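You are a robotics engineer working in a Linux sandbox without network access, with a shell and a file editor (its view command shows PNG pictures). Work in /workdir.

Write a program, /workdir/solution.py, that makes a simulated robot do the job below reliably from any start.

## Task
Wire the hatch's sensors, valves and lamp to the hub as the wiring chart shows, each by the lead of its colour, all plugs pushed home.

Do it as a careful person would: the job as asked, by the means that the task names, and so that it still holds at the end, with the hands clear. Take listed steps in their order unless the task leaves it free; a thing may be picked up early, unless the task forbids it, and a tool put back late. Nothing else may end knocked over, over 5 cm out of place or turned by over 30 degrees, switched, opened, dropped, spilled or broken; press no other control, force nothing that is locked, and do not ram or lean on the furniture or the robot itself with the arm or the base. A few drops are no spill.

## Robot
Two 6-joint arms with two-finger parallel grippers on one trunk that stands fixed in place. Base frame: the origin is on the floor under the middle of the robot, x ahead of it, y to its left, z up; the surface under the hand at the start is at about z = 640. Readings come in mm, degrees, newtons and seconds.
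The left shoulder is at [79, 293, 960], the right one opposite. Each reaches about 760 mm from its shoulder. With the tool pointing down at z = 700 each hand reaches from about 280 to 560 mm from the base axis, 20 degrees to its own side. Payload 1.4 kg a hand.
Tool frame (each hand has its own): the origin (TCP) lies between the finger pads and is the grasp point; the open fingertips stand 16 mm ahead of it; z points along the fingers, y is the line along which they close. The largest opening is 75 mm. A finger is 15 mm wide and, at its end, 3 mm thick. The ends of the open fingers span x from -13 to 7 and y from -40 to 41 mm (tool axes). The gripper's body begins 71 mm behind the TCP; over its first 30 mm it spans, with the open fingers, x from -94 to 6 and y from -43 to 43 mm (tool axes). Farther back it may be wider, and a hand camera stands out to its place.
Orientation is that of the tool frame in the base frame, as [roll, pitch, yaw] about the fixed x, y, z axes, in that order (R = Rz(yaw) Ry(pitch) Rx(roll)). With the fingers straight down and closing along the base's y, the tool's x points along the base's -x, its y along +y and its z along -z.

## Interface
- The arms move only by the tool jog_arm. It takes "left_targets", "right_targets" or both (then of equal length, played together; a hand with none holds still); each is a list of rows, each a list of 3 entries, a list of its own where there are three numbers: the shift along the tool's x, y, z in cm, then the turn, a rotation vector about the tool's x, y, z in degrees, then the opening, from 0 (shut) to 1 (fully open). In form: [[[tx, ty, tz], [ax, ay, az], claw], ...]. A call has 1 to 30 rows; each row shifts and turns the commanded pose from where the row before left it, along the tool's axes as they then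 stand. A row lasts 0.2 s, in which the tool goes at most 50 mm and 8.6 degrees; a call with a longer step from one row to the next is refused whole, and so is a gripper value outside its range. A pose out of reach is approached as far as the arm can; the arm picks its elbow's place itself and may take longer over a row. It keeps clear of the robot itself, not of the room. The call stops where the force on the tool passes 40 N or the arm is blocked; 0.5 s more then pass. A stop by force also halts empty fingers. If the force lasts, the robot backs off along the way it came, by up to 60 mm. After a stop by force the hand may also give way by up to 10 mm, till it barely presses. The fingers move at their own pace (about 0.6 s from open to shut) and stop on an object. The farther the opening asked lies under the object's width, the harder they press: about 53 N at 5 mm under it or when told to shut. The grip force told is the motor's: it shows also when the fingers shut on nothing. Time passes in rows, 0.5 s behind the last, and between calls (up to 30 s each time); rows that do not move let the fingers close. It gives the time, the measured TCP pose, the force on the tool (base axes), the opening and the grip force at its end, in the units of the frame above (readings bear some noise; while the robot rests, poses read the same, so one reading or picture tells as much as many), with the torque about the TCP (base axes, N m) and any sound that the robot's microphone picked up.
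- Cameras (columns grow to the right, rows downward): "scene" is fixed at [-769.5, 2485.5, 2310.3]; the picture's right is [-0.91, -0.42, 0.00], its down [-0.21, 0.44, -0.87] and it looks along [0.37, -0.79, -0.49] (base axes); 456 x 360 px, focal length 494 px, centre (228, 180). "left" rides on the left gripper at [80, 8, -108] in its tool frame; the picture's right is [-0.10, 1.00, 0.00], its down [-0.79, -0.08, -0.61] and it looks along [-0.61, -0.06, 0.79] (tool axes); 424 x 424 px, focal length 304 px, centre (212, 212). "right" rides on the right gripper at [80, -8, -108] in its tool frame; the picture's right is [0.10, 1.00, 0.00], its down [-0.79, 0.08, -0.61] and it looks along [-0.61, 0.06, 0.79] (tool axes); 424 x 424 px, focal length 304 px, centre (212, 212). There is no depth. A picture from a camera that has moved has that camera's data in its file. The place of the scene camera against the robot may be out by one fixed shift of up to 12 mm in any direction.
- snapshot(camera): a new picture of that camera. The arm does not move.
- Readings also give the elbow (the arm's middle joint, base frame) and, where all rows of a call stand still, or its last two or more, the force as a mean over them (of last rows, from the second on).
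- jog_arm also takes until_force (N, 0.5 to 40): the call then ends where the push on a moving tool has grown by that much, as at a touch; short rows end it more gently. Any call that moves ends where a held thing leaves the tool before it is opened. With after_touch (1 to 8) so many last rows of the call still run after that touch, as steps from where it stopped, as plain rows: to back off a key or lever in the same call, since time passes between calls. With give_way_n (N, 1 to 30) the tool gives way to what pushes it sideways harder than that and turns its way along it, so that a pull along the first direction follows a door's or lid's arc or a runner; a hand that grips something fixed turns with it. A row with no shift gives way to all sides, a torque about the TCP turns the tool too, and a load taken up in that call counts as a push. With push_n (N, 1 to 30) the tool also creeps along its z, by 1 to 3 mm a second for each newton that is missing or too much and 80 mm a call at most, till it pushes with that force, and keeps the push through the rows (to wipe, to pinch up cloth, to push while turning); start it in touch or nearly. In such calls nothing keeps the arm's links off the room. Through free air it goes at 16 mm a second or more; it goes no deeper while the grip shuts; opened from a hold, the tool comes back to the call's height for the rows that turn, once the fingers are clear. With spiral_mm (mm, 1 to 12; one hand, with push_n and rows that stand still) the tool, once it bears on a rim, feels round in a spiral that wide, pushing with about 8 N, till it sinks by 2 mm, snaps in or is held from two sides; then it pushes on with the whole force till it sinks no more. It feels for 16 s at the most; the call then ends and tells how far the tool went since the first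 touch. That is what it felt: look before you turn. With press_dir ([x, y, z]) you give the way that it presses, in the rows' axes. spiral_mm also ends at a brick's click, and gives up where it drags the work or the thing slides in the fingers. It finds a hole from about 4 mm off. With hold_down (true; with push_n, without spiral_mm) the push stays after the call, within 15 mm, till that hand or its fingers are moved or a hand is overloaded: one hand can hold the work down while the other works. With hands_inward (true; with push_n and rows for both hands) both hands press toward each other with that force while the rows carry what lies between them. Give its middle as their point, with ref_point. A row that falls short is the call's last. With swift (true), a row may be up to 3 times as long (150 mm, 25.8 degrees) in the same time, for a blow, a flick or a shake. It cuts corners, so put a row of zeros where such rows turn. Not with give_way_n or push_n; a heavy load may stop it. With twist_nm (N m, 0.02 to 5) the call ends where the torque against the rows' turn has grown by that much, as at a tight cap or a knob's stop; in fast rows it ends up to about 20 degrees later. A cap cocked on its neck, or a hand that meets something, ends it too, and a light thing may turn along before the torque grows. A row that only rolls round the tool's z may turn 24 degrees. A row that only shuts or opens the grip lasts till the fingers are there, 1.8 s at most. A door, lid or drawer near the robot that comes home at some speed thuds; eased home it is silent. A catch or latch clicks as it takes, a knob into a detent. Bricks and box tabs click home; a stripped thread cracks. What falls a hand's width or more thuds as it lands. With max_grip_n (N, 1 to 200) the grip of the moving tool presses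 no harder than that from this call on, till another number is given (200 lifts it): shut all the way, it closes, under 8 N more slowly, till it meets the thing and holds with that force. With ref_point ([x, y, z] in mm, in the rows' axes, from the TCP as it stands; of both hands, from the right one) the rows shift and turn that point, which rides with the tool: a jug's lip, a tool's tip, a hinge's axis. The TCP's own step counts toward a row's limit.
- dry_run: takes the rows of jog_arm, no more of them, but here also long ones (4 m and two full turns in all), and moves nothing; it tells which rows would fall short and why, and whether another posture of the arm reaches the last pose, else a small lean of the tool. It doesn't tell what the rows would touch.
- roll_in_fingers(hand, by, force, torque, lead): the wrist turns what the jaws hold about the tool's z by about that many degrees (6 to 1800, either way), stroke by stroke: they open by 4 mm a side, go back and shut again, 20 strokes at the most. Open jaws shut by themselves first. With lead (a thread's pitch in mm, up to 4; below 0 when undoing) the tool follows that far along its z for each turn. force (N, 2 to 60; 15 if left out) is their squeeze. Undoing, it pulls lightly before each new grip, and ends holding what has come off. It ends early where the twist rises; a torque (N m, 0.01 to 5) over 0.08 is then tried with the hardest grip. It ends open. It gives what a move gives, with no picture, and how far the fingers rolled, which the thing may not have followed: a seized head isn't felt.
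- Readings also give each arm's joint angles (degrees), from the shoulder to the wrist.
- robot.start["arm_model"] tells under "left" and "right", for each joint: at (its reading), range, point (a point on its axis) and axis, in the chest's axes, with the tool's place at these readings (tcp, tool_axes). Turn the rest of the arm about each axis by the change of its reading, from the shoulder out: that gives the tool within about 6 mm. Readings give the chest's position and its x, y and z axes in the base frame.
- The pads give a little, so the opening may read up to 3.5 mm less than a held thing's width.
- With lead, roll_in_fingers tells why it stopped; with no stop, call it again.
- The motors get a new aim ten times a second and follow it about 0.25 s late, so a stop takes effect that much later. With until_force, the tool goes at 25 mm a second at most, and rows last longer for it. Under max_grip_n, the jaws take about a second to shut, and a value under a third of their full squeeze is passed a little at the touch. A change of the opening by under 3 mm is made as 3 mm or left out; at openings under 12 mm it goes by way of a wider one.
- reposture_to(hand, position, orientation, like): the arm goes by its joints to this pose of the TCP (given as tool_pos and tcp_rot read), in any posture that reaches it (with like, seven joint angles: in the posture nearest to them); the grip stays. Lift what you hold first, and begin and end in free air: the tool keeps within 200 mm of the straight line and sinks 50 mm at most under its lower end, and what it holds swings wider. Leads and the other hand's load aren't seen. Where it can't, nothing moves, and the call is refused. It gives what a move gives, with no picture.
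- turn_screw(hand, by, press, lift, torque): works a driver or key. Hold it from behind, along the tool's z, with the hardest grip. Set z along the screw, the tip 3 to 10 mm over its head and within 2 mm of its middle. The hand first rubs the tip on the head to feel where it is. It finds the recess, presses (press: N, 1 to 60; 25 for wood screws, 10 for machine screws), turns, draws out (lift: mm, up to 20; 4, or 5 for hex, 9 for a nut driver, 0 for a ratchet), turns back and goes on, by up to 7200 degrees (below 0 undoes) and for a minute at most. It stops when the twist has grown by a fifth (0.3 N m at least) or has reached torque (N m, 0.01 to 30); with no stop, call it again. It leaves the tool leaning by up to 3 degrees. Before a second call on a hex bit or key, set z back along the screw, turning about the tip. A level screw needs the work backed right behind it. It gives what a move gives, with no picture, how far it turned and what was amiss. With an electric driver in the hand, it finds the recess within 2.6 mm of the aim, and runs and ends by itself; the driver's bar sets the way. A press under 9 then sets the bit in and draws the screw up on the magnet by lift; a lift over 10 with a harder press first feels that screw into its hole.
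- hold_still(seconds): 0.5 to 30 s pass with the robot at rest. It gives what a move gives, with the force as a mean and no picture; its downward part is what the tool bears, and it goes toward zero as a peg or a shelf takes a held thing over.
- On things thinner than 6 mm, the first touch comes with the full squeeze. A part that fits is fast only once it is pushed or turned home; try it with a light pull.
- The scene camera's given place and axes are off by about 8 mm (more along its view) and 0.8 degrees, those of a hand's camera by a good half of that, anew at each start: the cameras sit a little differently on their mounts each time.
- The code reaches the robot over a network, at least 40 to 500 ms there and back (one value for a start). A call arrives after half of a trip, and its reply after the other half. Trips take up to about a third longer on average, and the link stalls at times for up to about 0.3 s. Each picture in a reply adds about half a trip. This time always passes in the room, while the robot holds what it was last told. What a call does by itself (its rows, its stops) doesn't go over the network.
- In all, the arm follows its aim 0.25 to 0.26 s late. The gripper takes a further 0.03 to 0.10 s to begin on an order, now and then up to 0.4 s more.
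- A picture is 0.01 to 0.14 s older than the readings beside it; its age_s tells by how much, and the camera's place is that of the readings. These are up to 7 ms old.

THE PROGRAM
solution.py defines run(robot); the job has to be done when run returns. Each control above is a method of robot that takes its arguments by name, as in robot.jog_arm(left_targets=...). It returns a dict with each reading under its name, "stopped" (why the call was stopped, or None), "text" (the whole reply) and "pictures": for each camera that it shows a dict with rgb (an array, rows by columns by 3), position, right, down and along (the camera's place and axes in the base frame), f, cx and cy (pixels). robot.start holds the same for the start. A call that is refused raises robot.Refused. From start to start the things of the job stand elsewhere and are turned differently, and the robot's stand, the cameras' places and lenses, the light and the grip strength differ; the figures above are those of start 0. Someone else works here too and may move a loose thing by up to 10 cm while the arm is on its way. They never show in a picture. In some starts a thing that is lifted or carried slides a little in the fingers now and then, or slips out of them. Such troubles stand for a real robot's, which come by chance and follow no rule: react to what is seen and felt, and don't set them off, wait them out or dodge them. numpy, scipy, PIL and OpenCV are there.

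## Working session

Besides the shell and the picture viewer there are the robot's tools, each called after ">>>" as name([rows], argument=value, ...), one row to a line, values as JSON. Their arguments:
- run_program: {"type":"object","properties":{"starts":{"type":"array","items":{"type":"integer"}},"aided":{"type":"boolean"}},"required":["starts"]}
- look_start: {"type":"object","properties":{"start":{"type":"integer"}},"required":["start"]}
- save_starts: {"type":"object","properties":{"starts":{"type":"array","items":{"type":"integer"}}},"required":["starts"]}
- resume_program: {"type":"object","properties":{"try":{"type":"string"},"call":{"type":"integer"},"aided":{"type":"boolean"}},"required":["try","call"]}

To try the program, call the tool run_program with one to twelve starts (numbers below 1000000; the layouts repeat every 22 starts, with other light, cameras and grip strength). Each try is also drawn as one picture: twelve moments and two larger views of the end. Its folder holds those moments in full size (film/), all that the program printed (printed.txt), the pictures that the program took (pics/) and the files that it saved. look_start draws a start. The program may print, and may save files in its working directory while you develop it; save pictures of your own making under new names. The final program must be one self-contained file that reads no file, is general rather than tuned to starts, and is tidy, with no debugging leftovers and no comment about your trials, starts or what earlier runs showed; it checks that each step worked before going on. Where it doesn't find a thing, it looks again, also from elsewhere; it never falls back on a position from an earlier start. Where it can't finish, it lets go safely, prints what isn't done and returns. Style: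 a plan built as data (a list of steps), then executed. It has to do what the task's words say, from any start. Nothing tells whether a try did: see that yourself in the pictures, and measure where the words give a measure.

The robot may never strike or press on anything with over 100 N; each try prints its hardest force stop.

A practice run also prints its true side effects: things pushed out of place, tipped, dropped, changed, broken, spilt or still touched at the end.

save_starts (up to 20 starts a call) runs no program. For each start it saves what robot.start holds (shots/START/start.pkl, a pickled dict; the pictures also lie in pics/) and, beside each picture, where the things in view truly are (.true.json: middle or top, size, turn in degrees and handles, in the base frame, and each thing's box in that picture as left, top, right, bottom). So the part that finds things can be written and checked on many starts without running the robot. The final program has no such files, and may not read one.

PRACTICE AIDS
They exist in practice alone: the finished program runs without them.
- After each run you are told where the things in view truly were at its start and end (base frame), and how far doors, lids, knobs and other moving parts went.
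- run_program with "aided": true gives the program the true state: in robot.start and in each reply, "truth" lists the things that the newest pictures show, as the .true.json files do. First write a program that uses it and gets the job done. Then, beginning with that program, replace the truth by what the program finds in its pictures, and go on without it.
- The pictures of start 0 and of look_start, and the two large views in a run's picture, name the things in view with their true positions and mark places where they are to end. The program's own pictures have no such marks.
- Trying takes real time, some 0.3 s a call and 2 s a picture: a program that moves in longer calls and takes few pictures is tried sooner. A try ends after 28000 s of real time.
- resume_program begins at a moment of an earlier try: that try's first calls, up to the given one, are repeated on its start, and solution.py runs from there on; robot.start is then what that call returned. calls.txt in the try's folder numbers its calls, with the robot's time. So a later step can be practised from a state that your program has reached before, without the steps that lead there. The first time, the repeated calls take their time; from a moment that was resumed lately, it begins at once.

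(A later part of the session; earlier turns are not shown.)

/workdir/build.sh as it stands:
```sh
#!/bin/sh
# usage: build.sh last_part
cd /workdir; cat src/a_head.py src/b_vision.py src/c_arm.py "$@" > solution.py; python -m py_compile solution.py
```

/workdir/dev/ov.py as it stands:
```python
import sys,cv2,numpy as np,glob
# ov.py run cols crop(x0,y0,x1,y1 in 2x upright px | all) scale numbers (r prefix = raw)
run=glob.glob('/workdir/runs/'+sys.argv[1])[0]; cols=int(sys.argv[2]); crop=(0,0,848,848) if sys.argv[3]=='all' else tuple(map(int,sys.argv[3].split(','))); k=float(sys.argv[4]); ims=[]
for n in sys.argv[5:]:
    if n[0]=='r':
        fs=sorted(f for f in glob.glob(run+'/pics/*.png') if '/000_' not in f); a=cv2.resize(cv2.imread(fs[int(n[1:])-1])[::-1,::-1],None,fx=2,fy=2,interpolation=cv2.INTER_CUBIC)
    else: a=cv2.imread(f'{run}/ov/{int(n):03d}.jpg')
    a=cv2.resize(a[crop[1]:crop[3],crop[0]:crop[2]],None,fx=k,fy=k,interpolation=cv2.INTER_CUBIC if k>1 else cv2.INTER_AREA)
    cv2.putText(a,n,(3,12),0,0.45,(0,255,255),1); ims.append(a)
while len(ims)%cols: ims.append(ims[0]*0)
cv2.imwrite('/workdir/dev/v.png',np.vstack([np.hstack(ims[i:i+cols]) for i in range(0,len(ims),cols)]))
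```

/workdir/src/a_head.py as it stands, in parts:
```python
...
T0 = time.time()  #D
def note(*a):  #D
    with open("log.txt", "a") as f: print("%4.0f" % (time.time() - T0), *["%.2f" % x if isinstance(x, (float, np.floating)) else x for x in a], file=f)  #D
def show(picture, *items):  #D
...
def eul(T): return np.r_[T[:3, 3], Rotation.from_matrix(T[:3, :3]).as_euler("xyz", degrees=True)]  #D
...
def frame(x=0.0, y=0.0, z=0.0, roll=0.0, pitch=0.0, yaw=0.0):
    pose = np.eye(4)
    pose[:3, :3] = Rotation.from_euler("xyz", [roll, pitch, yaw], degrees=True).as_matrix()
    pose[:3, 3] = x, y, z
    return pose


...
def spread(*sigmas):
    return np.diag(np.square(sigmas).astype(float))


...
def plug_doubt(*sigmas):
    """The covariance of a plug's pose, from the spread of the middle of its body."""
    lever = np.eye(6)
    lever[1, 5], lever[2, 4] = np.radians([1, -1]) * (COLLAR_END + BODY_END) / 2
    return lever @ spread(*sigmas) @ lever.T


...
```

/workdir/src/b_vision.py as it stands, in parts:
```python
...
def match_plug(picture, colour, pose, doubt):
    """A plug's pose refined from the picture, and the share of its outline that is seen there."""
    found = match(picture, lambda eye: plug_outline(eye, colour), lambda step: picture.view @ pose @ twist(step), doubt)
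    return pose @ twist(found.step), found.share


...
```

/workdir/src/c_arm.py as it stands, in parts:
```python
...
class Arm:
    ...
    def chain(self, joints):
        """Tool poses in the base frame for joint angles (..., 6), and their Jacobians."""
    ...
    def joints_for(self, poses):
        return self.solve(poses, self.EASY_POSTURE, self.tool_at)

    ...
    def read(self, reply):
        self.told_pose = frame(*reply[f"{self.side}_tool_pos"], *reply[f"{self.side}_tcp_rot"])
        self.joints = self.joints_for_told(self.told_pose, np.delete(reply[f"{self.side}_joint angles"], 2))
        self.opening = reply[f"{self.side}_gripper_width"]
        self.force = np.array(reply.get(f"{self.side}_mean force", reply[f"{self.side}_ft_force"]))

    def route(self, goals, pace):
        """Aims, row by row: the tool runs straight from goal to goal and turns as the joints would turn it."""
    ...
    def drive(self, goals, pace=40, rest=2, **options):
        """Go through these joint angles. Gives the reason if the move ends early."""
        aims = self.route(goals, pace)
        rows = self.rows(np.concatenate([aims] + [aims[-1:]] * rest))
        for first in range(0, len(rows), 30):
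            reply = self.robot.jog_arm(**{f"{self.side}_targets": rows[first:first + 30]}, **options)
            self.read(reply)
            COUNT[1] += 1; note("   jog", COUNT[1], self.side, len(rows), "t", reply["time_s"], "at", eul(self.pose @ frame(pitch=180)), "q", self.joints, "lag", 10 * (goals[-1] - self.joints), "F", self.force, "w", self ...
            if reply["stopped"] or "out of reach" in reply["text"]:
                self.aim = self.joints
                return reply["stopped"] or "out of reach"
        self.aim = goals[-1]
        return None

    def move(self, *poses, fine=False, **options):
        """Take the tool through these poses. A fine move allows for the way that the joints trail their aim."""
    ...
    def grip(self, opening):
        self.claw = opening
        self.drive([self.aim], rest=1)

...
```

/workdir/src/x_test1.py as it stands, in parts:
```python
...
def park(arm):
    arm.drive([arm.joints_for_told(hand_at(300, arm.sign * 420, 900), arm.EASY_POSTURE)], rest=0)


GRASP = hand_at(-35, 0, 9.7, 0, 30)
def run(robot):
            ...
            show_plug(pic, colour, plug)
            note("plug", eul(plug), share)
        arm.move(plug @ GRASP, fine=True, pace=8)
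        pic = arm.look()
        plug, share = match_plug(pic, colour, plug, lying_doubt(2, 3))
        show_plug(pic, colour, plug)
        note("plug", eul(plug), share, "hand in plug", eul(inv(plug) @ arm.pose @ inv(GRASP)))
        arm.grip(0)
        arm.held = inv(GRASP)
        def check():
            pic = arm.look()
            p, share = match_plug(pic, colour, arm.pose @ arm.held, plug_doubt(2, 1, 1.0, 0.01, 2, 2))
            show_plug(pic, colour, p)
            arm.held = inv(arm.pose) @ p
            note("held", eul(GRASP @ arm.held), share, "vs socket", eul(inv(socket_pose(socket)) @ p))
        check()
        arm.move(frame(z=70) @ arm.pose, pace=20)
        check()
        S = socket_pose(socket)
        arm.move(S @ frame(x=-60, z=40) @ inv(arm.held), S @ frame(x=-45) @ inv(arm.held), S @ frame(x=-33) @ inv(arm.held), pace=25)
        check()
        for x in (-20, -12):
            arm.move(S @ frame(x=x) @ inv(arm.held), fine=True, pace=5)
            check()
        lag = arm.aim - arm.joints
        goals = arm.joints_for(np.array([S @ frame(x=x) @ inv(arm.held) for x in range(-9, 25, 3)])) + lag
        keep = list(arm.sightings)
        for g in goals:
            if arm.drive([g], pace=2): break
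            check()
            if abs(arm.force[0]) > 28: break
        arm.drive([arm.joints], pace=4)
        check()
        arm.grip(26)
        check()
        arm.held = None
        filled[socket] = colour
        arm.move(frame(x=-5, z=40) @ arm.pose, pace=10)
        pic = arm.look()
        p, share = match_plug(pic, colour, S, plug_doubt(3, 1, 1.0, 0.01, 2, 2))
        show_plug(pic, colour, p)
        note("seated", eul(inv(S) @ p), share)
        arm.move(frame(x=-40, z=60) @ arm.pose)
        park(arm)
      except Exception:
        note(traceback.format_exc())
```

```bash
cd /workdir; python - <<'E'
s=open('src/c_arm.py').read()
s=s.replace('''not k.startswith(("left_", "right_", "chest", "head"))''','''not k.startswith(("left_", "right_", "chest", "head", "left joints", "right joints"))''')
s=s.replace('''reply[f"{self.side}_ft_force"]))
''','''reply[f"{self.side}_ft_force"]))
        self.moment = np.array(reply[f"{self.side}_moment"])
''')
s=s.replace('''"F", self.force, "w"''','''"F", self.force, "tau", 10 * self.chain(self.joints)[1].T @ np.r_[np.degrees(self.force) / 1000, self.moment], "w"''')
open('src/c_arm.py','w').write(s)
s=open('src/a_head.py').read()
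s=s.replace('''print("%4.0f" % (time.time() - T0), *["%.2f" % x if isinstance(x, (float, np.floating)) else x for x in a], file=f)''','''print("%4.0f" % (time.time() - T0), *["%.2f" % x if isinstance(x, (float, np.floating)) else "[" + " ".join("%.1f" % v for v in x.ravel()) + "]" if isinstance(x, np.ndarray) else x for x in a], file=f)''')
open('src/a_head.py','w').write(s)
s=open('src/x_test1.py').read()
s=s.replace("match_plug(pic, colour, arm.pose @ arm.held, plug_doubt(2, 1, 1.0, 0.01, 2, 2))","match_plug(pic, colour, arm.pose @ held0, plug_doubt(1.5, 0.7, 0.7, 0.01, 1.5, 1.5))")
s=s.replace("        arm.held = inv(GRASP)\n","        arm.held = held0 = inv(arm.pose) @ plug\n")
i=s.index("        lag = arm.aim"); j=s.index("        arm.drive([arm.joints], pace=4)")
s=s[:i]+'''        K = np.array([80, 80, 80, 15, 12, 12])
        arm.move(S @ frame(x=-8) @ inv(arm.held), fine=True, pace=3)
        check()
        tip0 = arm.pose @ arm.held
        for F in (3, 6, 9, 12, 15, 18, 21, 24, 27):
            q = arm.joints_for(frame(x=1.5) @ arm.pose)
            T, J = arm.chain(q)
            tip = T @ arm.held
            f = F * (T @ inv(arm.pose))[:3, 0]
            tau = J.T @ np.r_[np.degrees(f) / 1000, np.cross(tip[:3, 3] - T[:3, 3], f) / 1000]
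            if arm.drive([q + np.degrees(tau / K)], pace=8): break
            n = len(arm.sightings); fix = arm.fix; mis = arm.misfit
            note("F", F, "by readings", eul(inv(S) @ arm.pose @ arm.held))
            check()
            del arm.sightings[n:]; arm.fix = fix; arm.misfit = mis
            if norm(arm.force) > 32: break
'''+s[j:].replace("pace=4","pace=15")
open('src/x_test1.py','w').write(s)
E
./build.sh src/x_test1.py
```

```text
(no output)
```

>>> run_program(starts=[1,8], aided=true)

```text
start 1: the program ran to its end; ended at 114 s after 72 calls; force stops 0; side effects: orange lead b is still touched; purple lead a is still touched; picture: runs/005_start1/film.png
truly, at the start (base frame, mm): yellow lead middle [372.0, -66.0, 650.0]; yellow plug middle [381.0, 180.0, 654.0], turned 178.0 degrees; yellow plug middle [362.0, -313.0, 654.0], turned -179.0 degrees; green lead middle [267.0, 8.0, 650.0]; green plug middle [276.0, 254.0, 654.0], turned 179.0 degrees; green plug middle [257.0, -239.0, 654.0], turned 179.0 degrees; orange lead middle [444.0, -69.0, 650.0]; orange plug middle [453.0, 177.0, 654.0], turned 178.0 degrees; orange plug middle [434.0, -316.0, 654.0], turned -179.0 degrees; blue lead middle [339.0, 5.0, 650.0]; blue plug middle [348.0, 251.0, 654.0], turned -178.0 degrees; blue plug middle [329.0, -242.0, 654.0], turned 180.0 degrees; purple lead middle [411.0, 2.0, 650.0]; purple plug middle [420.0, 249.0, 654.0], turned 178.0 degrees; purple plug middle [401.0, -245.0, 654.0], turned -179.0 degrees; red lead middle [300.0, -64.0, 650.0]
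truly, at the end (base frame, mm): yellow lead middle [372.0, -66.0, 650.0]; yellow plug middle [381.0, 180.0, 654.0], turned 178.0 degrees; yellow plug middle [362.0, -313.0, 654.0], turned 179.0 degrees; green lead middle [267.0, 8.0, 650.0]; green plug middle [276.0, 254.0, 654.0], turned 179.0 degrees; green plug middle [257.0, -239.0, 654.0], turned 179.0 degrees; orange lead middle [410.0, -73.0, 662.0]; orange plug middle [450.0, 164.0, 654.0], turned -11.0 degrees; orange plug middle [482.0, -256.0, 687.0], turned -14.0 degrees; blue lead middle [339.0, 5.0, 650.0]; blue plug middle [348.0, 251.0, 654.0], turned -5.0 degrees; blue plug middle [329.0, -242.0, 654.0], turned 179.0 degrees; purple lead middle [402.0, 8.0, 669.0]; purple plug middle [503.0, 184.0, 693.0], turned 168.0 degrees; purple plug middle [397.0, -233.0, 654.0], turned -175.0 degrees; red lead middle [300.0, -64.0, 650.0]

start 8: the program ran to its end; ended at 79 s after 72 calls; force stops 0; side effects: orange lead b is still touched; purple lead a is still touched; picture: runs/005_start8/film.png
truly, at the start (base frame, mm): yellow lead middle [365.0, -51.0, 650.0]; yellow plug middle [365.0, 196.0, 654.0], turned -180.0 degrees; yellow plug middle [364.0, -297.0, 654.0], turned -177.0 degrees; green lead middle [257.0, 20.0, 650.0]; green plug middle [257.0, 266.0, 654.0], turned -179.0 degrees; green plug middle [256.0, -227.0, 654.0], turned -179.0 degrees; orange lead middle [437.0, -51.0, 650.0]; orange plug middle [437.0, 196.0, 654.0], turned -180.0 degrees; orange plug middle [436.0, -298.0, 654.0], turned -177.0 degrees; blue lead middle [329.0, 19.0, 650.0]; blue plug middle [329.0, 266.0, 654.0], turned -176.0 degrees; blue plug middle [328.0, -227.0, 654.0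], turned -178.0 degrees; purple lead middle [401.0, 19.0, 650.0]; purple plug middle [401.0, 266.0, 654.0], turned -180.0 degrees; purple plug middle [400.0, -228.0, 654.0], turned -177.0 degrees; red lead middle [293.0, -51.0, 650.0]
truly, at the end (base frame, mm): yellow lead middle [365.0, -51.0, 650.0]; yellow plug middle [365.0, 196.0, 654.0], turned -180.0 degrees; green lead middle [257.0, 20.0, 650.0]; green plug middle [257.0, 266.0, 654.0], turned -179.0 degrees; green plug middle [256.0, -227.0, 654.0], turned -179.0 degrees; orange lead middle [402.0, -56.0, 660.0]; orange plug middle [434.0, 183.0, 654.0], turned -10.0 degrees; orange plug middle [481.0, -236.0, 686.0], turned -29.0 degrees; blue lead middle [329.0, 19.0, 650.0]; blue plug middle [329.0, 266.0, 654.0], turned -3.0 degrees; blue plug middle [328.0, -227.0, 654.0], turned -179.0 degrees; purple lead middle [389.0, 25.0, 662.0]; purple plug middle [485.0, 204.0, 688.0], turned 165.0 degrees; purple plug middle [396.0, -216.0, 654.0], turned -173.0 degrees; red lead middle [293.0, -51.0, 650.0]; red plug middle [293.0, 196.0, 654.0], turned -1.0 degrees
```

```bash
cd /workdir; grep -v " pic " runs/005_start8/log.txt | sed -n '26,62p' | cut -c1-260
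```

```text
  48 plug [-0.4 306.0 6.2 -0.0 -0.0 90.4] 0.93
  50    jog 27 left 4 t 33.00 at [0.0 271.3 15.8 -0.0 -29.9 90.3] q [14.8 53.6 107.5 29.2 119.3 105.9] lag [1.1 3.3 -4.3 1.4 7.7 4.7] F [-1.9 0.4 2.1] tau [-0.6 -0.6 7.0 5.6 -0.0 -1.0] w 28.00 0.00  
  50 plug [-0.1 305.8 6.2 -0.0 -0.0 90.3] 0.82 hand in plug [0.2 0.1 -0.3 -0.0 0.2 -0.0]
  53    jog 29 left 2 t 34.40 at [0.3 271.5 15.5 -0.1 -29.9 90.3] q [14.9 53.6 107.6 29.0 119.4 106.0] lag [0.7 3.3 -5.3 3.6 6.5 4.0] F [0.0 -0.4 2.7] tau [1.0 -8.7 -3.2 0.8 0.6 0.1] w 11.50 54.10  
  54 held [-0.2 0.4 1.1 0.1 -0.8 0.8] 0.78 vs socket [-114.8 86.0 -26.0 -0.1 -0.6 91.1]
  59    jog 31 left 6 t 36.30 at [1.2 271.3 83.4 -0.6 -29.7 90.5] q [14.8 41.7 109.0 38.8 119.4 105.8] lag [0.6 -2.0 -2.0 8.2 -0.1 1.2] F [2.3 -1.2 -2.2] tau [3.6 0.7 -8.1 -7.2 -1.6 1.0] w 11.50 53.80  
  60 held [0.6 0.1 0.4 0.1 0.4 0.1] 0.78 vs socket [-112.9 85.0 41.0 -0.4 0.6 90.3]
  73    jog 33 left 18 t 40.60 at [45.3 220.5 43.3 0.1 -30.5 0.5] q [15.9 44.8 121.7 -14.9 98.8 12.9] lag [-0.8 3.5 -1.7 -2.5 -4.9 -5.2] F [-1.8 0.1 1.8] tau [0.8 -1.6 5.0 3.1 -0.3 0.6] w 11.50 54.00  
  74 held [0.1 0.4 0.7 0.1 -0.3 0.6] 0.82 vs socket [-32.6 1.1 1.9 0.2 -0.4 1.2]
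  79    jog 35 left 5 t 42.30 at [61.3 218.8 43.1 -0.5 -30.3 -0.4] q [15.1 46.4 118.1 -13.4 97.4 11.4] lag [-1.1 4.1 -2.0 4.2 -3.4 -5.7] F [-2.6 0.1 1.7] tau [1.6 -0.4 7.3 3.8 -0.2 0.4] w 11.50 53.40  
  80 held [-0.7 0.4 1.4 0.1 -1.5 0.6] 0.82 vs socket [-18.2 -1.6 2.2 -0.3 -1.8 -0.0]
  85    jog 37 left 4 t 43.80 at [68.4 220.5 41.4 -0.0 -28.5 -0.5] q [14.6 47.8 114.1 -9.0 97.2 11.1] lag [-0.9 2.6 0.4 2.5 -4.8 -6.7] F [-2.9 0.6 2.1] tau [-0.2 -0.7 8.5 5.0 0.5 0.1] w 11.50 54.10  
  86 held [-0.9 0.5 1.4 0.1 -1.4 0.7] 0.82 vs socket [-11.8 0.6 -0.6 0.0 0.1 0.2]
  90    jog 39 left 4 t 45.40 at [71.0 220.3 41.0 -0.1 -28.5 -1.0] q [14.4 48.1 113.4 -8.7 96.8 10.5] lag [-0.5 2.0 -1.2 3.8 -2.6 -3.8] F [-3.7 0.3 3.5] tau [1.8 -5.1 8.3 5.2 0.2 0.1] w 11.50 54.10  
  91 held [-1.0 0.4 1.6 0.1 -1.9 0.5] 0.80 vs socket [-9.0 -0.3 -0.4 0.0 -0.3 -0.5]
  96    jog 41 left 6 t 47.30 at [73.8 220.5 44.2 -0.3 -28.1 -0.6] q [14.2 47.9 112.3 -7.0 96.6 10.7] lag [0.2 -1.7 -5.0 -39.0 7.5 -1.4] F [-4.0 0.4 -3.8] tau [2.0 28.7 28.3 14.5 -1.4 -0.2] w 11.50 54.20  
  96 F 3 by readings [-6.9 0.4 2.3 -0.2 0.1 -0.3]
  97 held [-1.2 0.7 2.0 0.1 -2.3 0.9] 0.82 vs socket [-8.3 0.4 1.3 -0.2 -0.2 0.1]
 103    jog 43 left 6 t 49.20 at [75.8 220.6 47.7 -0.5 -27.1 -0.5] q [13.9 47.8 110.8 -4.4 96.1 10.6] lag [-1.8 -7.9 -8.7 -77.1 14.3 -0.5] F [-5.9 -0.3 -13.5] tau [7.6 73.9 57.6 26.3 -4.8 -0.4] w 11.50 54.10  
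 103 F 6 by readings [-5.2 0.8 5.6 -0.3 0.6 0.2]
 104 held [-1.0 0.3 2.0 0.1 -2.4 0.3] 0.80 vs socket [-8.8 0.0 1.9 -0.2 1.1 -0.5]
 110    jog 45 left 6 t 51.10 at [77.6 220.5 52.3 -0.8 -25.4 -0.3] q [13.6 47.7 108.4 -0.4 95.4 10.6] lag [-2.6 -14.4 -9.4 -119.0 22.9 -0.5] F [-10.1 0.1 -13.7] tau [9.4 85.8 76.5 35.8 -5.5 -0.2] w 11.40 53.80  
 110 F 9 by readings [-3.6 0.2 9.2 -0.6 2.3 -0.4]
 112 seek plate False
 112 Traceback (most recent call last):
  File "solution.py", line 790, in run
    check()
    ~~~~~^^
  File "solution.py", line 763, in check
  File "solution.py", line 662, in look
    self.seek_plate(clear)
    ~~~~~~~~~~~~~~~^^^^^^^
  File "solution.py", line 701, in seek_plate
    raise Trouble("the plate is not in sight")
<run_path>.Trouble: the plate is not in sight

 119    jog 47 right 8 t 54.40 at [-16.6 -223.9 171.4 -0.1 9.3 0.8] q [9.1 37.6 93.7 57.1 88.4 5.6] lag [3.9 1.6 3.1 1.5 -4.4 11.6] F [-2.5 -0.2 0.2] tau [1.2 2.2 7.9 5.4 -0.1 -0.3] w 28.00 0.00  
```

```bash
cd /workdir; for s in 8 1; do grep -B1 -A2 "by readings" runs/005_start$s/log.txt | grep -v " pic " | sed -e 's/ at \[[^]]*\]//; s/ q \[[^]]*\]//; s/ w .*//' | cut -c5-200 | paste - - - | sed -e 's/held \[[^]]*\]//'; done; grep -A1 "by readings" runs/005_start8/log.txt | grep pic | head -3
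```

```text
    jog 41 left 6 t 47.30 lag [0.2 -1.7 -5.0 -39.0 7.5 -1.4] F [-4.0 0.4 -3.8] tau [2.0 28.7 28.3 14.5 -1.4 -0.2]	 F 3 by readings [-6.9 0.4 2.3 -0.2 0.1 -0.3]	  0.82 vs socket [-8.3 0.4 1.3 -0.2 -0.2 0.1]
    jog 43 left 6 t 49.20 lag [-1.8 -7.9 -8.7 -77.1 14.3 -0.5] F [-5.9 -0.3 -13.5] tau [7.6 73.9 57.6 26.3 -4.8 -0.4]	 F 6 by readings [-5.2 0.8 5.6 -0.3 0.6 0.2]	  0.80 vs socket [-8.8 0.0 1.9 -0.2 1.1 -0.5]
    jog 45 left 6 t 51.10 lag [-2.6 -14.4 -9.4 -119.0 22.9 -0.5] F [-10.1 0.1 -13.7] tau [9.4 85.8 76.5 35.8 -5.5 -0.2]	 F 9 by readings [-3.6 0.2 9.2 -0.6 2.3 -0.4]	 seek plate False
	    jog 67 right 6 t 75.20 lag [-1.0 -4.1 -2.5 -39.9 1.7 -0.9] F [-4.7 0.2 -3.7] tau [3.3 27.8 29.2 14.5 -1.6 0.6]	 F 3 by readings [-6.2 -0.3 2.3 -0.0 0.0 0.1]
  0.80 vs socket [-8.5 -0.3 0.8 -0.0 0.0 0.3]	    jog 69 right 6 t 77.10 lag [-0.6 -9.3 -5.2 -83.7 8.4 0.1] F [-5.7 -0.6 -12.9] tau [0.8 69.4 55.9 26.3 -1.5 0.1]	 F 6 by readings [-4.4 -0.3 5.3 0.0 1.0 0.3]
  0.78 vs socket [-8.9 -0.4 1.4 0.0 1.7 0.2]	    jog 71 right 6 t 79.00 lag [-0.7 -15.0 -7.2 -125.5 12.0 -0.9] F [-9.5 0.1 -15.3] tau [5.7 89.4 78.2 36.6 -3.6 0.8]	 F 9 by readings [-2.4 -0.5 9.2 0.0 3.1 0.1]
 seek plate False		
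    jog 41 left 6 t 67.80 lag [-1.5 -2.6 -5.0 -38.2 4.9 0.2] F [-4.8 0.7 -5.2] tau [3.5 35.2 34.4 17.1 -2.0 -0.4]	 F 3 by readings [-7.3 0.7 3.9 0.2 0.2 0.0]	  0.78 vs socket [-9.2 -0.1 1.7 0.0 0.4 -0.1]
    jog 43 left 6 t 70.80 lag [-0.7 -7.7 -5.7 -85.5 17.1 0.4] F [-7.3 0.2 -11.2] tau [8.6 65.0 57.5 27.0 -4.3 -0.1]	 F 6 by readings [-5.6 1.8 8.2 0.0 1.4 0.1]	  0.78 vs socket [-9.3 -0.0 2.3 -0.1 3.5 -0.1]
    jog 45 left 6 t 73.60 lag [-2.5 -13.3 -8.3 -123.7 23.9 1.1] F [-10.9 0.0 -14.0] tau [13.6 87.7 81.8 39.5 -6.8 0.5]	 F 9 by readings [-2.1 2.3 13.5 -0.1 4.5 0.1]	 seek plate False
	    jog 67 right 6 t 107.20 lag [0.5 -2.9 -0.8 -46.4 4.4 0.1] F [-2.6 0.3 -4.3] tau [2.6 26.8 23.2 11.9 -1.5 -0.0]	 F 3 by readings [-8.1 -0.7 3.2 -0.2 0.9 0.1]
  0.80 vs socket [-9.8 -0.3 1.3 -0.2 1.0 -0.3]	    jog 69 right 6 t 110.10 lag [-0.9 -8.8 -7.2 -80.2 6.1 0.4] F [-6.1 0.3 -13.0] tau [4.1 71.5 57.8 27.0 -2.9 0.1]	 F 6 by readings [-6.1 -1.3 6.2 -0.4 1.8 -0.3]
  0.82 vs socket [-10.1 0.2 1.6 -0.4 3.0 0.3]	    jog 71 right 6 t 113.00 lag [-1.7 -13.2 -7.9 -125.6 12.5 -0.3] F [-7.6 0.7 -14.4] tau [6.3 80.7 67.0 30.4 -4.3 0.6]	 F 9 by readings [-4.0 -0.3 10.2 -0.3 4.4 0.4]
 seek plate False		
  97   pic 21 left step [2.3 -0.8 0.4 0.0 0.3 0.1] share 0.91 n 101 sd [1.0 1.0 0.9 0.2 0.2 0.2] -> [0.1 0.2 0.2 0.1 0.2 0.1]
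 104   pic 22 left step [5.1 -0.9 1.3 -0.0 0.6 0.2] share 0.91 n 101 sd [0.9 1.0 0.9 0.2 0.2 0.2] -> [0.1 0.2 0.2 0.1 0.2 0.1]
 111   pic 23 left step [-1.7 3.0 -2.0 -0.2 -0.2 -0.1] share 0.18 n 105 sd [0.9 1.0 0.9 0.2 0.2 0.2] -> [0.3 0.4 0.5 0.2 0.2 0.2]
```

```bash
cd /workdir; python dev/ov.py 005_start8 4 300,300,560,580 1.4 r20 r21 r22 r23 r33 r34 r35 r36
```

```text
(no output)
```

View /workdir/dev/v.png

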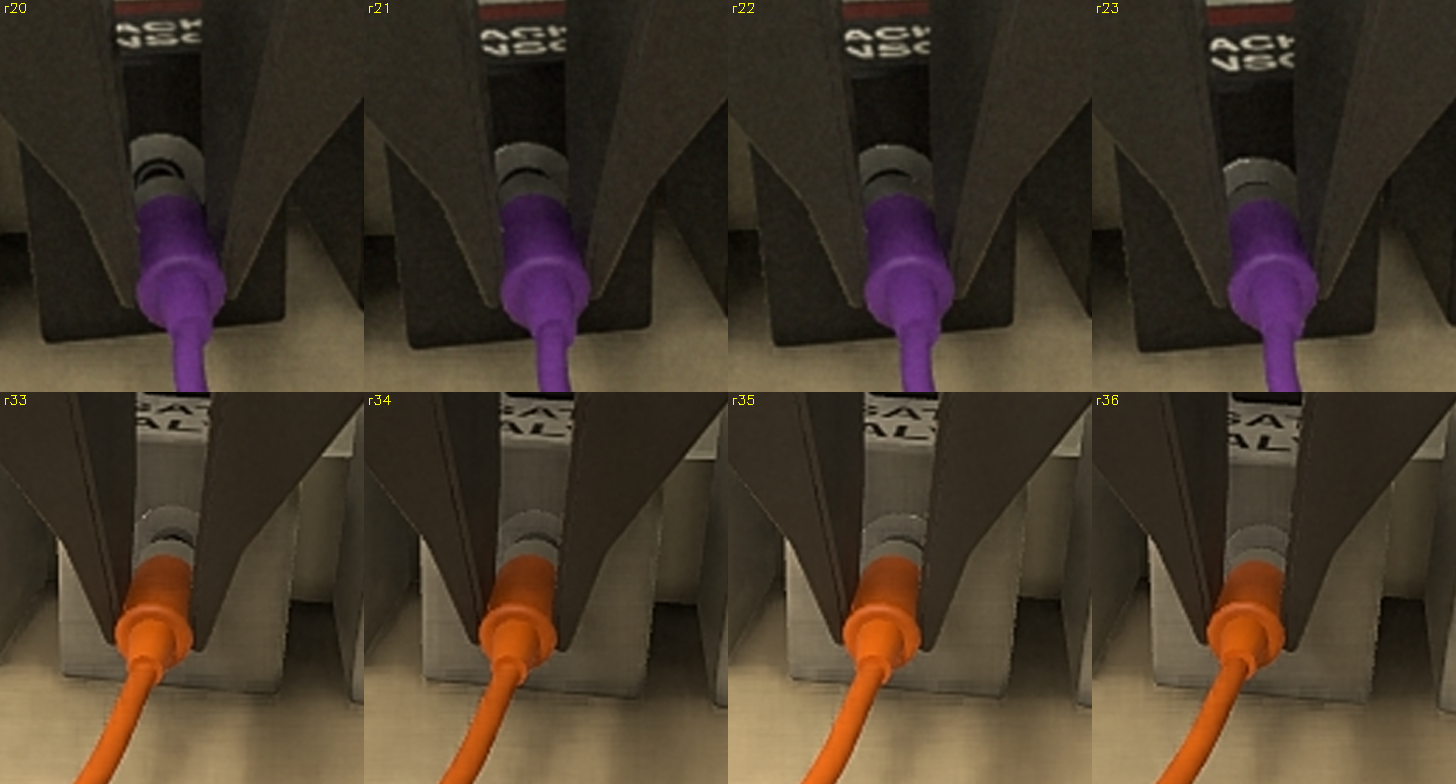

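```bash
cd /workdir; python - <<'E'
s=open('src/x_test1.py').read()
i=s.index("        K = np.array"); j=s.index("        arm.drive([arm.joints], pace=15)")
s=s[:i]+'''        C = np.array([0.15, 0.15, 0.13, 3.3, 3.3, 3.3])
        arm.move(S @ frame(x=-8) @ inv(arm.held), fine=True, pace=3)
        check()
        q0 = arm.joints_for(arm.pose)
        q = arm.joints_for(frame(x=2) @ arm.pose)
        lag = (arm.aim - arm.joints) * [1, 1, 1, 0, 0, 0]
        T, J = arm.chain(q)
        tip = T @ arm.held
        f = (T @ inv(arm.pose))[:3, 0]
        tau = J.T @ np.r_[np.degrees(f) / 1000, np.cross(tip[:3, 3] - T[:3, 3], f) / 1000]
        for F in (4, 8, 12, 16, 20, 24, 28, 32):
            if arm.drive([q + lag + F * C * tau], pace=8): break
            n = len(arm.sightings); fix = arm.fix; mis = arm.misfit
            note("F", F, "by readings", eul(inv(S) @ arm.pose @ arm.held))
            arm.PLAY = spread(4, 2, 4, 0.5, 0.8, 0.5)
            check()
            del arm.PLAY
            del arm.sightings[n:]; arm.fix = fix; arm.misfit = mis
            if norm(arm.force) > 32: break
'''+s[j:].replace("arm.drive([arm.joints], pace=15)","arm.drive([arm.joints - 0.045 * F * tau], pace=15)")
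s=s.replace("        note(traceback.format_exc())","        note(traceback.format_exc()); arm.grip(26); arm.held = None; arm.move(frame(z=80) @ arm.pose); park(arm)")
open('src/x_test1.py','w').write(s)
E
./build.sh src/x_test1.py
```

```text
(no output)
```

>>> run_program(starts=[1,8], aided=true)

```text
start 1: the program ran to its end; ended at 162 s after 106 calls; force stops 0; side effects: none; picture: runs/006_start1/film.png
truly, at the start (base frame, mm): yellow lead middle [372.0, -66.0, 650.0]; yellow plug middle [381.0, 180.0, 654.0], turned 178.0 degrees; yellow plug middle [362.0, -313.0, 654.0], turned -179.0 degrees; green lead middle [267.0, 8.0, 650.0]; green plug middle [276.0, 254.0, 654.0], turned 179.0 degrees; green plug middle [257.0, -239.0, 654.0], turned 179.0 degrees; orange lead middle [444.0, -69.0, 650.0]; orange plug middle [453.0, 177.0, 654.0], turned 178.0 degrees; orange plug middle [434.0, -316.0, 654.0], turned -179.0 degrees; blue lead middle [339.0, 5.0, 650.0]; blue plug middle [348.0, 251.0, 654.0], turned -178.0 degrees; blue plug middle [329.0, -242.0, 654.0], turned 180.0 degrees; purple lead middle [411.0, 2.0, 650.0]; purple plug middle [420.0, 249.0, 654.0], turned 178.0 degrees; purple plug middle [401.0, -245.0, 654.0], turned -179.0 degrees; red lead middle [300.0, -64.0, 650.0]
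truly, at the end (base frame, mm): yellow lead middle [372.0, -66.0, 650.0]; yellow plug middle [381.0, 180.0, 654.0], turned 178.0 degrees; yellow plug middle [362.0, -313.0, 654.0], turned 179.0 degrees; green lead middle [267.0, 8.0, 650.0]; green plug middle [276.0, 254.0, 654.0], turned 179.0 degrees; green plug middle [257.0, -239.0, 654.0], turned 179.0 degrees; orange lead middle [412.0, -75.0, 657.0]; orange plug middle [491.0, -256.0, 682.0], turned -161.0 degrees; blue lead middle [339.0, 5.0, 650.0]; blue plug middle [348.0, 251.0, 654.0], turned 180.0 degrees; blue plug middle [329.0, -242.0, 654.0], turned -180.0 degrees; purple lead middle [402.0, 8.0, 657.0]; purple plug middle [508.0, 183.0, 682.0], turned 42.0 degrees; purple plug middle [398.0, -233.0, 654.0], turned -177.0 degrees; red lead middle [300.0, -64.0, 650.0]; red plug middle [309.0, 183.0, 654.0], turned -3.0 degrees

start 8: the program ran to its end; ended at 111 s after 106 calls; force stops 0; side effects: none; picture: runs/006_start8/film.png
truly, at the start (base frame, mm): yellow lead middle [365.0, -51.0, 650.0]; yellow plug middle [365.0, 196.0, 654.0], turned -180.0 degrees; yellow plug middle [364.0, -297.0, 654.0], turned -177.0 degrees; green lead middle [257.0, 20.0, 650.0]; green plug middle [257.0, 266.0, 654.0], turned -179.0 degrees; green plug middle [256.0, -227.0, 654.0], turned -179.0 degrees; orange lead middle [437.0, -51.0, 650.0]; orange plug middle [437.0, 196.0, 654.0], turned -180.0 degrees; orange plug middle [436.0, -298.0, 654.0], turned -177.0 degrees; blue lead middle [329.0, 19.0, 650.0]; blue plug middle [329.0, 266.0, 654.0], turned -176.0 degrees; blue plug middle [328.0, -227.0, 654.0], turned -178.0 degrees; purple lead middle [401.0, 19.0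, 650.0]; purple plug middle [401.0, 266.0, 654.0], turned -180.0 degrees; purple plug middle [400.0, -228.0, 654.0], turned -177.0 degrees; red lead middle [293.0, -51.0, 650.0]
truly, at the end (base frame, mm): yellow lead middle [365.0, -51.0, 650.0]; yellow plug middle [365.0, 196.0, 654.0], turned -180.0 degrees; yellow plug middle [364.0, -298.0, 654.0], turned -179.0 degrees; green lead middle [257.0, 20.0, 650.0]; green plug middle [257.0, 266.0, 654.0], turned -179.0 degrees; green plug middle [256.0, -227.0, 654.0], turned -179.0 degrees; orange lead middle [403.0, -59.0, 653.0]; orange plug middle [481.0, -270.0, 654.0], turned -128.0 degrees; blue lead middle [329.0, 19.0, 650.0]; blue plug middle [329.0, 266.0, 654.0], turned -173.0 degrees; blue plug middle [328.0, -227.0, 654.0], turned -179.0 degrees; purple lead middle [391.0, 25.0, 657.0]; purple plug middle [492.0, 204.0, 682.0], turned -76.0 degrees; purple plug middle [396.0, -217.0, 654.0], turned -172.0 degrees; red lead middle [293.0, -51.0, 650.0]; red plug middle [293.0, 196.0, 654.0], turned 0.0 degrees
```

```bash
cd /workdir; for s in 8 1; do grep -v " pic " runs/006_start$s/log.txt | grep --no-group-separator -B1 -A1 "by readings" | sed -e 's/ at \[[^]]*\]//; s/ q \[[^]]*\]//; s/ w [0-9.]* [0-9.]*//; s/ tau \[[^]]*\]//' | cut -c5-200 | paste - - - | sed -e 's/held \[[^]]*\]//'; grep -E "seated|Trouble" runs/006_start$s/log.txt; done
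```

```text
    jog 41 left 5 t 47.10 lag [-1.0 2.0 -3.1 -34.2 5.7 0.2] F [-9.8 0.2 8.0]  	 F 4 by readings [-8.2 1.0 0.3 0.2 -0.4 -0.2]	  0.85 vs socket [-9.5 -0.1 0.4 0.2 -0.4 -0.2]
    jog 43 left 5 t 48.90 lag [-1.1 -0.1 -4.2 -60.1 9.5 -0.6] F [-6.7 0.1 2.4]  	 F 8 by readings [-5.3 1.0 1.6 0.1 -1.3 0.0]	  0.80 vs socket [-6.9 -0.2 1.0 0.1 -1.1 -0.6]
    jog 45 left 5 t 50.60 lag [-0.9 -3.9 -1.0 -91.3 13.9 -1.5] F [-13.2 0.4 2.5]  	 F 12 by readings [-2.2 0.5 2.4 0.0 -1.8 -0.3]	  0.85 vs socket [-5.2 0.1 0.8 0.1 -1.0 -0.1]
    jog 47 left 5 t 52.40 lag [-2.0 -4.8 -5.2 -117.1 18.0 -0.8] F [-9.3 0.6 0.8]  	 F 16 by readings [-1.4 0.4 3.0 0.0 -2.0 0.1]	  0.82 vs socket [-5.0 0.1 0.9 0.0 -1.3 -0.1]
    jog 49 left 5 t 54.10 lag [-1.7 -6.1 -6.5 -146.5 22.0 -0.7] F [-12.8 0.2 -2.0]  	 F 20 by readings [0.4 0.8 4.0 0.0 -2.4 0.2]	  0.80 vs socket [-4.6 0.1 0.9 0.1 -1.3 -0.1]
    jog 51 left 5 t 55.90 lag [-2.5 -6.6 -9.4 -175.0 26.4 -1.6] F [-12.4 0.6 -5.4]  	 F 24 by readings [1.4 0.3 5.1 -0.1 -2.6 0.1]	  0.82 vs socket [-4.4 0.2 0.9 0.1 -1.4 0.1]
    jog 53 left 5 t 57.60 lag [-2.5 -8.5 -13.0 -200.5 30.5 -0.8] F [-13.0 -0.6 -6.9]  	 F 28 by readings [2.6 0.8 5.4 -0.1 -3.0 0.4]	  0.80 vs socket [-4.0 0.1 1.1 0.0 -1.7 -0.1]
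    jog 84 right 5 t 90.80 lag [7.1 -3.0 3.8 -37.4 0.9 0.2] F [-7.9 -0.9 4.1]  {'stops so far': 1}	 F 4 by readings [-7.9 -0.2 -1.5 -0.4 0.6 0.0]	  0.82 vs socket [-9.7 1.3 -2.1 -0.4 1.6 -0.1]
    jog 86 right 5 t 92.50 lag [7.5 -4.0 1.9 -68.1 3.6 0.8] F [-7.5 -0.8 1.3]  {'stops so far': 1}	 F 8 by readings [-6.7 -0.5 -0.7 -0.4 0.4 -0.1]	  0.82 vs socket [-9.7 1.3 -2.1 -0.5 1.7 -0.1]
    jog 88 right 5 t 94.20 lag [8.3 -5.9 0.8 -99.7 6.1 0.8] F [-8.1 -0.0 1.8]  {'stops so far': 1}	 F 12 by readings [-5.7 -1.3 -0.3 -0.4 0.4 -0.2]	  0.82 vs socket [-9.8 1.3 -2.1 -0.5 1.6 -0.0]
    jog 90 right 5 t 96.00 lag [7.1 -7.1 -0.6 -130.8 7.6 0.9] F [-16.4 -2.1 1.4]  {'stops so far': 1}	 F 16 by readings [-4.6 -0.7 0.6 -0.5 0.1 -0.1]	  0.82 vs socket [-9.7 1.3 -2.1 -0.5 1.6 0.1]
    jog 92 right 5 t 97.70 lag [7.2 -8.5 -2.6 -160.9 10.1 1.2] F [-15.0 -1.5 0.7]  {'stops so far': 1}	 F 20 by readings [-3.6 -0.8 1.2 -0.5 -0.1 -0.1]	  0.82 vs socket [-9.7 1.3 -2.1 -0.5 1.5 0.0]
    jog 94 right 5 t 99.50 lag [6.7 -10.2 -5.7 -188.8 11.8 1.9] F [-15.8 -1.4 2.1]  {'stops so far': 1}	 F 24 by readings [-2.6 -0.8 1.6 -0.5 -0.3 -0.1]	  0.82 vs socket [-9.7 1.3 -2.1 -0.6 1.3 0.2]
    jog 96 right 5 t 101.40 lag [7.1 -11.0 -7.1 -220.1 14.6 2.5] F [-22.1 -2.5 -0.6]  {'stops so far': 1}	 F 28 by readings [-1.3 -1.1 2.7 -0.5 -0.6 -0.0]	  0.80 vs socket [-9.8 1.3 -2.1 -0.6 1.1 0.0]
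 156 seated [-0.1 0.1 1.7 0.0 -0.8 -0.1] 1.00
 272 seated [2.6 0.0 0.6 -0.0 -0.2 0.0] 0.20
    jog 41 left 4 t 66.80 lag [-0.0 4.4 -1.1 -34.4 4.0 -0.4] F [-7.2 1.3 7.1]  	 F 4 by readings [-9.4 1.3 1.3 0.4 0.7 -0.2]	  0.80 vs socket [-10.7 0.2 1.2 0.3 0.9 -0.2]
    jog 43 left 5 t 69.50 lag [0.3 2.8 -5.2 -55.1 6.9 0.1] F [-4.9 0.5 3.7]  	 F 8 by readings [-6.1 2.0 2.8 0.4 -0.3 0.0]	  0.75 vs socket [-8.1 0.3 1.5 0.2 0.2 -0.3]
    jog 45 left 5 t 72.20 lag [0.4 1.3 -6.1 -84.0 11.2 0.5] F [-10.4 2.1 2.8]  	 F 12 by readings [-3.8 2.3 4.2 0.4 -0.8 -0.0]	  0.78 vs socket [-6.9 0.2 1.4 0.2 0.0 -0.4]
    jog 47 left 5 t 74.80 lag [-0.0 -1.1 -6.6 -113.5 15.1 1.0] F [-12.8 2.6 2.8]  	 F 16 by readings [-1.8 2.4 4.8 0.5 -1.0 -0.2]	  0.80 vs socket [-6.2 -0.1 1.4 0.2 -0.1 -0.7]
    jog 49 left 5 t 77.60 lag [-1.8 -3.2 -9.2 -140.8 15.7 1.4] F [-11.0 1.1 1.1]  	 F 20 by readings [-0.7 2.5 5.4 0.9 -1.4 -0.4]	  0.78 vs socket [-5.6 0.0 1.5 0.5 -0.4 -0.5]
    jog 51 left 5 t 80.20 lag [-0.9 -4.7 -12.1 -167.4 21.5 2.4] F [-12.8 1.2 -0.1]  	 F 24 by readings [1.2 3.3 6.3 0.8 -1.9 -0.2]	  0.75 vs socket [-5.0 0.2 1.4 0.4 -0.6 -0.1]
    jog 53 left 5 t 82.90 lag [-1.1 -7.1 -14.4 -185.7 25.4 3.2] F [-16.7 3.1 -5.3]  {'heard': 'snap'}	 F 28 by readings [6.2 3.1 8.5 0.6 -3.0 0.1]	  0.75 vs socket [-0.9 0.2 1.1 0.3 -0.9 -0.1]
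    jog 84 right 5 t 130.60 lag [3.3 -2.8 1.5 -37.9 0.4 0.2] F [-9.5 1.0 9.5]  {'stops so far': 1}	 F 4 by readings [-8.5 -1.6 0.4 -0.4 0.5 -0.1]	  0.82 vs socket [-9.8 -0.2 0.6 -0.2 1.1 0.2]
    jog 86 right 5 t 133.30 lag [3.4 -4.6 -0.2 -62.8 3.4 0.8] F [-12.0 -0.5 7.2]  {'stops so far': 1}	 F 8 by readings [-5.4 -1.1 1.9 -0.2 -0.3 0.2]	  0.82 vs socket [-7.5 -0.1 0.9 -0.0 0.4 0.4]
    jog 88 right 5 t 136.00 lag [3.2 -7.2 0.6 -93.5 4.6 0.9] F [-11.0 -0.6 3.0]  {'stops so far': 1}	 F 12 by readings [-3.1 -1.1 2.8 -0.3 -0.7 0.2]	  0.82 vs socket [-6.2 -0.2 0.9 -0.1 0.2 0.2]
    jog 90 right 5 t 138.70 lag [2.7 -8.4 -1.5 -122.8 5.8 0.8] F [-12.4 -0.7 2.7]  {'stops so far': 1}	 F 16 by readings [-1.8 -1.3 3.6 -0.4 -1.0 0.0]	  0.82 vs socket [-5.7 -0.2 0.9 -0.1 0.1 0.3]
    jog 92 right 5 t 141.50 lag [3.4 -9.6 -3.2 -152.6 8.4 1.7] F [-12.8 0.9 -1.2]  {'stops so far': 1}	 F 20 by readings [-0.2 -1.6 4.7 -0.3 -1.3 0.0]	  0.82 vs socket [-5.4 -0.1 1.0 -0.1 -0.1 0.2]
    jog 94 right 5 t 144.20 lag [3.4 -10.7 -5.1 -181.9 12.2 1.1] F [-17.1 -0.5 -3.4]  {'stops so far': 1}	 F 24 by readings [1.3 -1.1 5.7 -0.2 -1.7 0.1]	  0.82 vs socket [-4.9 -0.2 1.0 -0.1 -0.1 0.1]
    jog 96 right 5 t 146.90 lag [3.1 -14.6 -7.6 -199.1 12.7 1.7] F [-11.6 0.1 -9.5]  {'heard': 'snap', 'stops so far': 1}	 F 28 by readings [5.9 -1.1 6.8 -0.2 -2.8 -0.1]	  0.82 vs socket [-0.8 -0.1 1.1 -0.0 -0.6 0.1]
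 192 seated [-1.0 0.2 2.0 -0.0 -1.3 0.0] 1.00
 351 seated [0.1 0.0 1.0 -0.0 -1.0 0.0] 1.00
```

```bash
cd /workdir; grep -v " pic " runs/006_start8/log.txt | sed -n '/jog 53/,/seated/p;/jog 7[4-9] /,/jog 84/p' | sed -e 's/ tau \[[^]]*\]//' | cut -c5-260; grep -v " pic " runs/006_start1/log.txt | sed -n '/jog 53/,/seated/p' | sed -e 's/ tau \[[^]]*\]//' | cut -c5-260; python dev/ov.py 006_start1 4 280,300,580,660 1.2 r26 r27 r29 30 r47 r48 r50 51
```

```text
    jog 53 left 5 t 57.60 at [83.3 220.4 45.6 -0.1 -30.4 -0.2] q [14.2 48.3 112.2 -9.6 97.5 10.8] lag [-2.5 -8.5 -13.0 -200.5 30.5 -0.8] F [-13.0 -0.6 -6.9] w 11.50 53.80  
 F 28 by readings [2.6 0.8 5.4 -0.1 -3.0 0.4]
 held [-1.4 0.4 2.1 -0.0 -2.6 0.4] 0.80 vs socket [-4.0 0.1 1.1 0.0 -1.7 -0.1]
    jog 55 left 5 t 59.60 at [82.3 220.5 44.1 -0.2 -30.2 -0.2] q [14.2 48.5 112.3 -9.6 97.3 10.8] lag [-2.7 -12.0 -15.7 -230.9 36.7 -0.7] F [-15.7 0.6 -11.1] w 11.50 54.70 stopped in row 5 (left hand): the arm was blocked; the commanded pose is now the mea
    jog 56 left 3 t 60.70 at [80.9 220.4 42.5 -0.3 -30.2 -0.2] q [14.2 48.6 112.6 -10.1 97.3 10.8] lag [1.0 2.6 2.7 8.4 0.4 -0.2] F [-2.0 -0.2 3.2] w 11.50 54.00  {'stops so far': 1}
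 held [-1.0 -0.0 0.7 0.0 -1.0 -0.0] 0.80 vs socket [0.5 -0.3 0.9 -0.3 -1.1 -0.4]
    jog 58 left 2 t 62.60 at [80.7 219.6 42.9 -0.3 -30.2 -0.3] q [14.3 48.5 112.6 -10.1 97.3 10.8] lag [0.5 3.0 2.9 7.7 0.1 -0.7] F [-0.9 -0.1 0.5] w 26.50 0.10  {'stops so far': 1}
 held [-1.6 0.2 0.9 0.0 -0.7 0.2] 0.97 vs socket [-0.0 -0.0 1.1 -0.3 -0.8 -0.2]
    jog 60 left 7 t 64.70 at [79.9 220.1 83.0 -0.7 -31.0 -0.1] q [14.3 40.9 114.6 -5.3 97.2 10.8] lag [1.6 -1.8 0.8 10.0 1.3 1.3] F [1.4 -0.6 -2.5] w 26.50 0.10  {'stops so far': 1}
 seated [-0.1 0.1 1.7 0.0 -0.8 -0.1] 1.00
    jog 74 right 6 t 80.10 at [38.7 -274.4 83.3 0.8 -30.3 -91.1] q [8.2 43.8 104.2 35.9 119.1 98.0] lag [5.9 -6.4 6.9 -1.6 -0.3 -0.9] F [1.6 0.5 -1.7] w 11.50 53.70  {'stops so far': 1}
 held [-2.0 -0.1 1.1 -0.7 -1.0 0.0] 0.82 vs socket [-75.0 -86.4 41.2 -0.0 -1.0 -90.7]
    jog 76 right 18 t 84.40 at [51.7 -227.1 42.7 0.4 -29.0 -1.5] q [9.4 43.2 124.1 -17.3 94.8 6.9] lag [9.0 -0.5 6.3 -7.1 -5.2 -1.3] F [-1.9 0.2 2.2] w 11.40 53.70  {'stops so far': 1}
 held [-2.2 -0.5 1.1 -0.7 -0.8 -0.7] 0.82 vs socket [-29.2 -8.2 2.2 -0.5 0.3 -2.0]
    jog 78 right 5 t 86.10 at [64.2 -220.2 42.1 0.9 -29.6 -0.2] q [9.8 44.8 121.6 -17.2 94.0 6.1] lag [9.0 -1.3 7.5 -3.3 -8.1 -4.4] F [-2.4 -0.8 2.0] w 11.40 54.10  {'stops so far': 1}
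 held [-2.2 -0.5 1.1 -0.7 -0.9 -0.8] 0.80 vs socket [-17.3 -3.4 0.4 0.0 -0.5 -0.8]
    jog 80 right 4 t 87.60 at [70.2 -219.3 42.2 1.0 -29.5 0.6] q [10.0 45.4 119.8 -16.0 93.4 5.4] lag [9.0 -0.5 3.9 3.2 -6.1 -2.2] F [-2.7 -0.7 1.9] w 11.40 53.90  {'stops so far': 1}
 held [-2.2 -0.5 1.1 -0.7 -0.9 -0.7] 0.85 vs socket [-11.8 0.7 0.6 0.1 -0.3 0.3]
    jog 82 right 4 t 89.10 at [72.7 -219.2 41.1 0.6 -28.9 0.7] q [10.0 45.9 118.5 -14.5 93.6 5.4] lag [6.9 -0.5 3.6 0.8 -7.8 -1.4] F [-2.5 -1.1 2.3] w 11.40 54.40  {'stops so far': 1}
 held [-2.2 -0.6 1.2 -0.7 -0.9 -0.8] 0.82 vs socket [-9.3 1.3 -0.8 -0.2 0.2 0.2]
    jog 84 right 5 t 90.80 at [74.0 -220.1 40.6 0.3 -28.5 0.7] q [9.9 46.2 117.7 -13.6 93.8 5.3] lag [7.1 -3.0 3.8 -37.4 0.9 0.2] F [-7.9 -0.9 4.1] w 11.40 54.00  {'stops so far': 1}
    jog 53 left 5 t 82.90 at [86.3 222.7 48.7 0.4 -31.2 -0.4] q [18.4 45.3 116.1 -20.4 99.3 12.2] lag [-1.1 -7.1 -14.4 -185.7 25.4 3.2] F [-16.7 3.1 -5.3] w 11.60 59.50  {'heard': 'snap'}
 F 28 by readings [6.2 3.1 8.5 0.6 -3.0 0.1]
 held [-0.8 0.4 1.0 0.3 -1.2 0.3] 0.75 vs socket [-0.9 0.2 1.1 0.3 -0.9 -0.1]
    jog 55 left 5 t 86.10 at [81.5 221.4 45.1 0.0 -30.0 -0.2] q [18.5 45.7 116.1 -19.6 98.8 12.6] lag [-2.8 -12.6 -16.2 -224.8 36.0 -0.4] F [-19.6 2.4 -4.3] w 11.60 60.20 stopped in row 5 (left hand): the arm was blocked; the commanded pose is now the meas
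    jog 56 left 3 t 87.60 at [80.0 220.8 43.9 -0.2 -30.2 -0.2] q [18.6 45.7 116.7 -20.5 98.7 12.6] lag [0.6 4.2 0.6 11.9 0.3 -0.4] F [0.1 -1.0 -0.0] w 11.60 60.30  {'stops so far': 1}
 held [-0.9 0.6 1.1 0.3 -1.2 0.5] 0.78 vs socket [-0.9 0.4 1.2 0.0 -1.3 0.2]
    jog 58 left 2 t 89.80 at [77.6 222.8 41.3 0.2 -29.9 -0.1] q [18.5 45.7 117.0 -20.5 99.1 12.6] lag [1.8 3.8 -2.7 12.6 -4.0 -0.7] F [1.1 -0.5 -0.8] w 26.40 0.10  {'stops so far': 1}
 held [0.5 -2.9 2.6 0.3 -1.2 -0.4] 0.85 vs socket [-1.6 0.1 1.4 0.5 -1.1 -0.5]
    jog 60 left 7 t 92.90 at [76.7 224.1 82.9 -0.1 -31.1 0.0] q [18.3 37.5 119.1 -15.6 99.0 12.5] lag [3.2 1.0 -2.7 14.2 0.9 2.4] F [2.5 -1.1 -2.2] w 26.40 0.20  {'stops so far': 1}
 seated [-1.0 0.2 2.0 -0.0 -1.3 0.0] 1.00[ WARN:0@0.051] global loadsave.cpp:275 findDecoder imread_('/workdir/runs/006_start1/ov/051.jpg'): can't open/read file: check file path/integrity
Traceback (most recent call last):
  File "/workdir/dev/ov.py", line 8, in <module>
    a=cv2.resize(a[crop[1]:crop[3],crop[0]:crop[2]],None,fx=k,fy=k,interpolation=cv2.INTER_CUBIC if k>1 else cv2.INTER_AREA)
                 ~^^^^^^^^^^^^^^^^^^^^^^^^^^^^^^^^^
TypeError: 'NoneType' object is not subscriptable
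```

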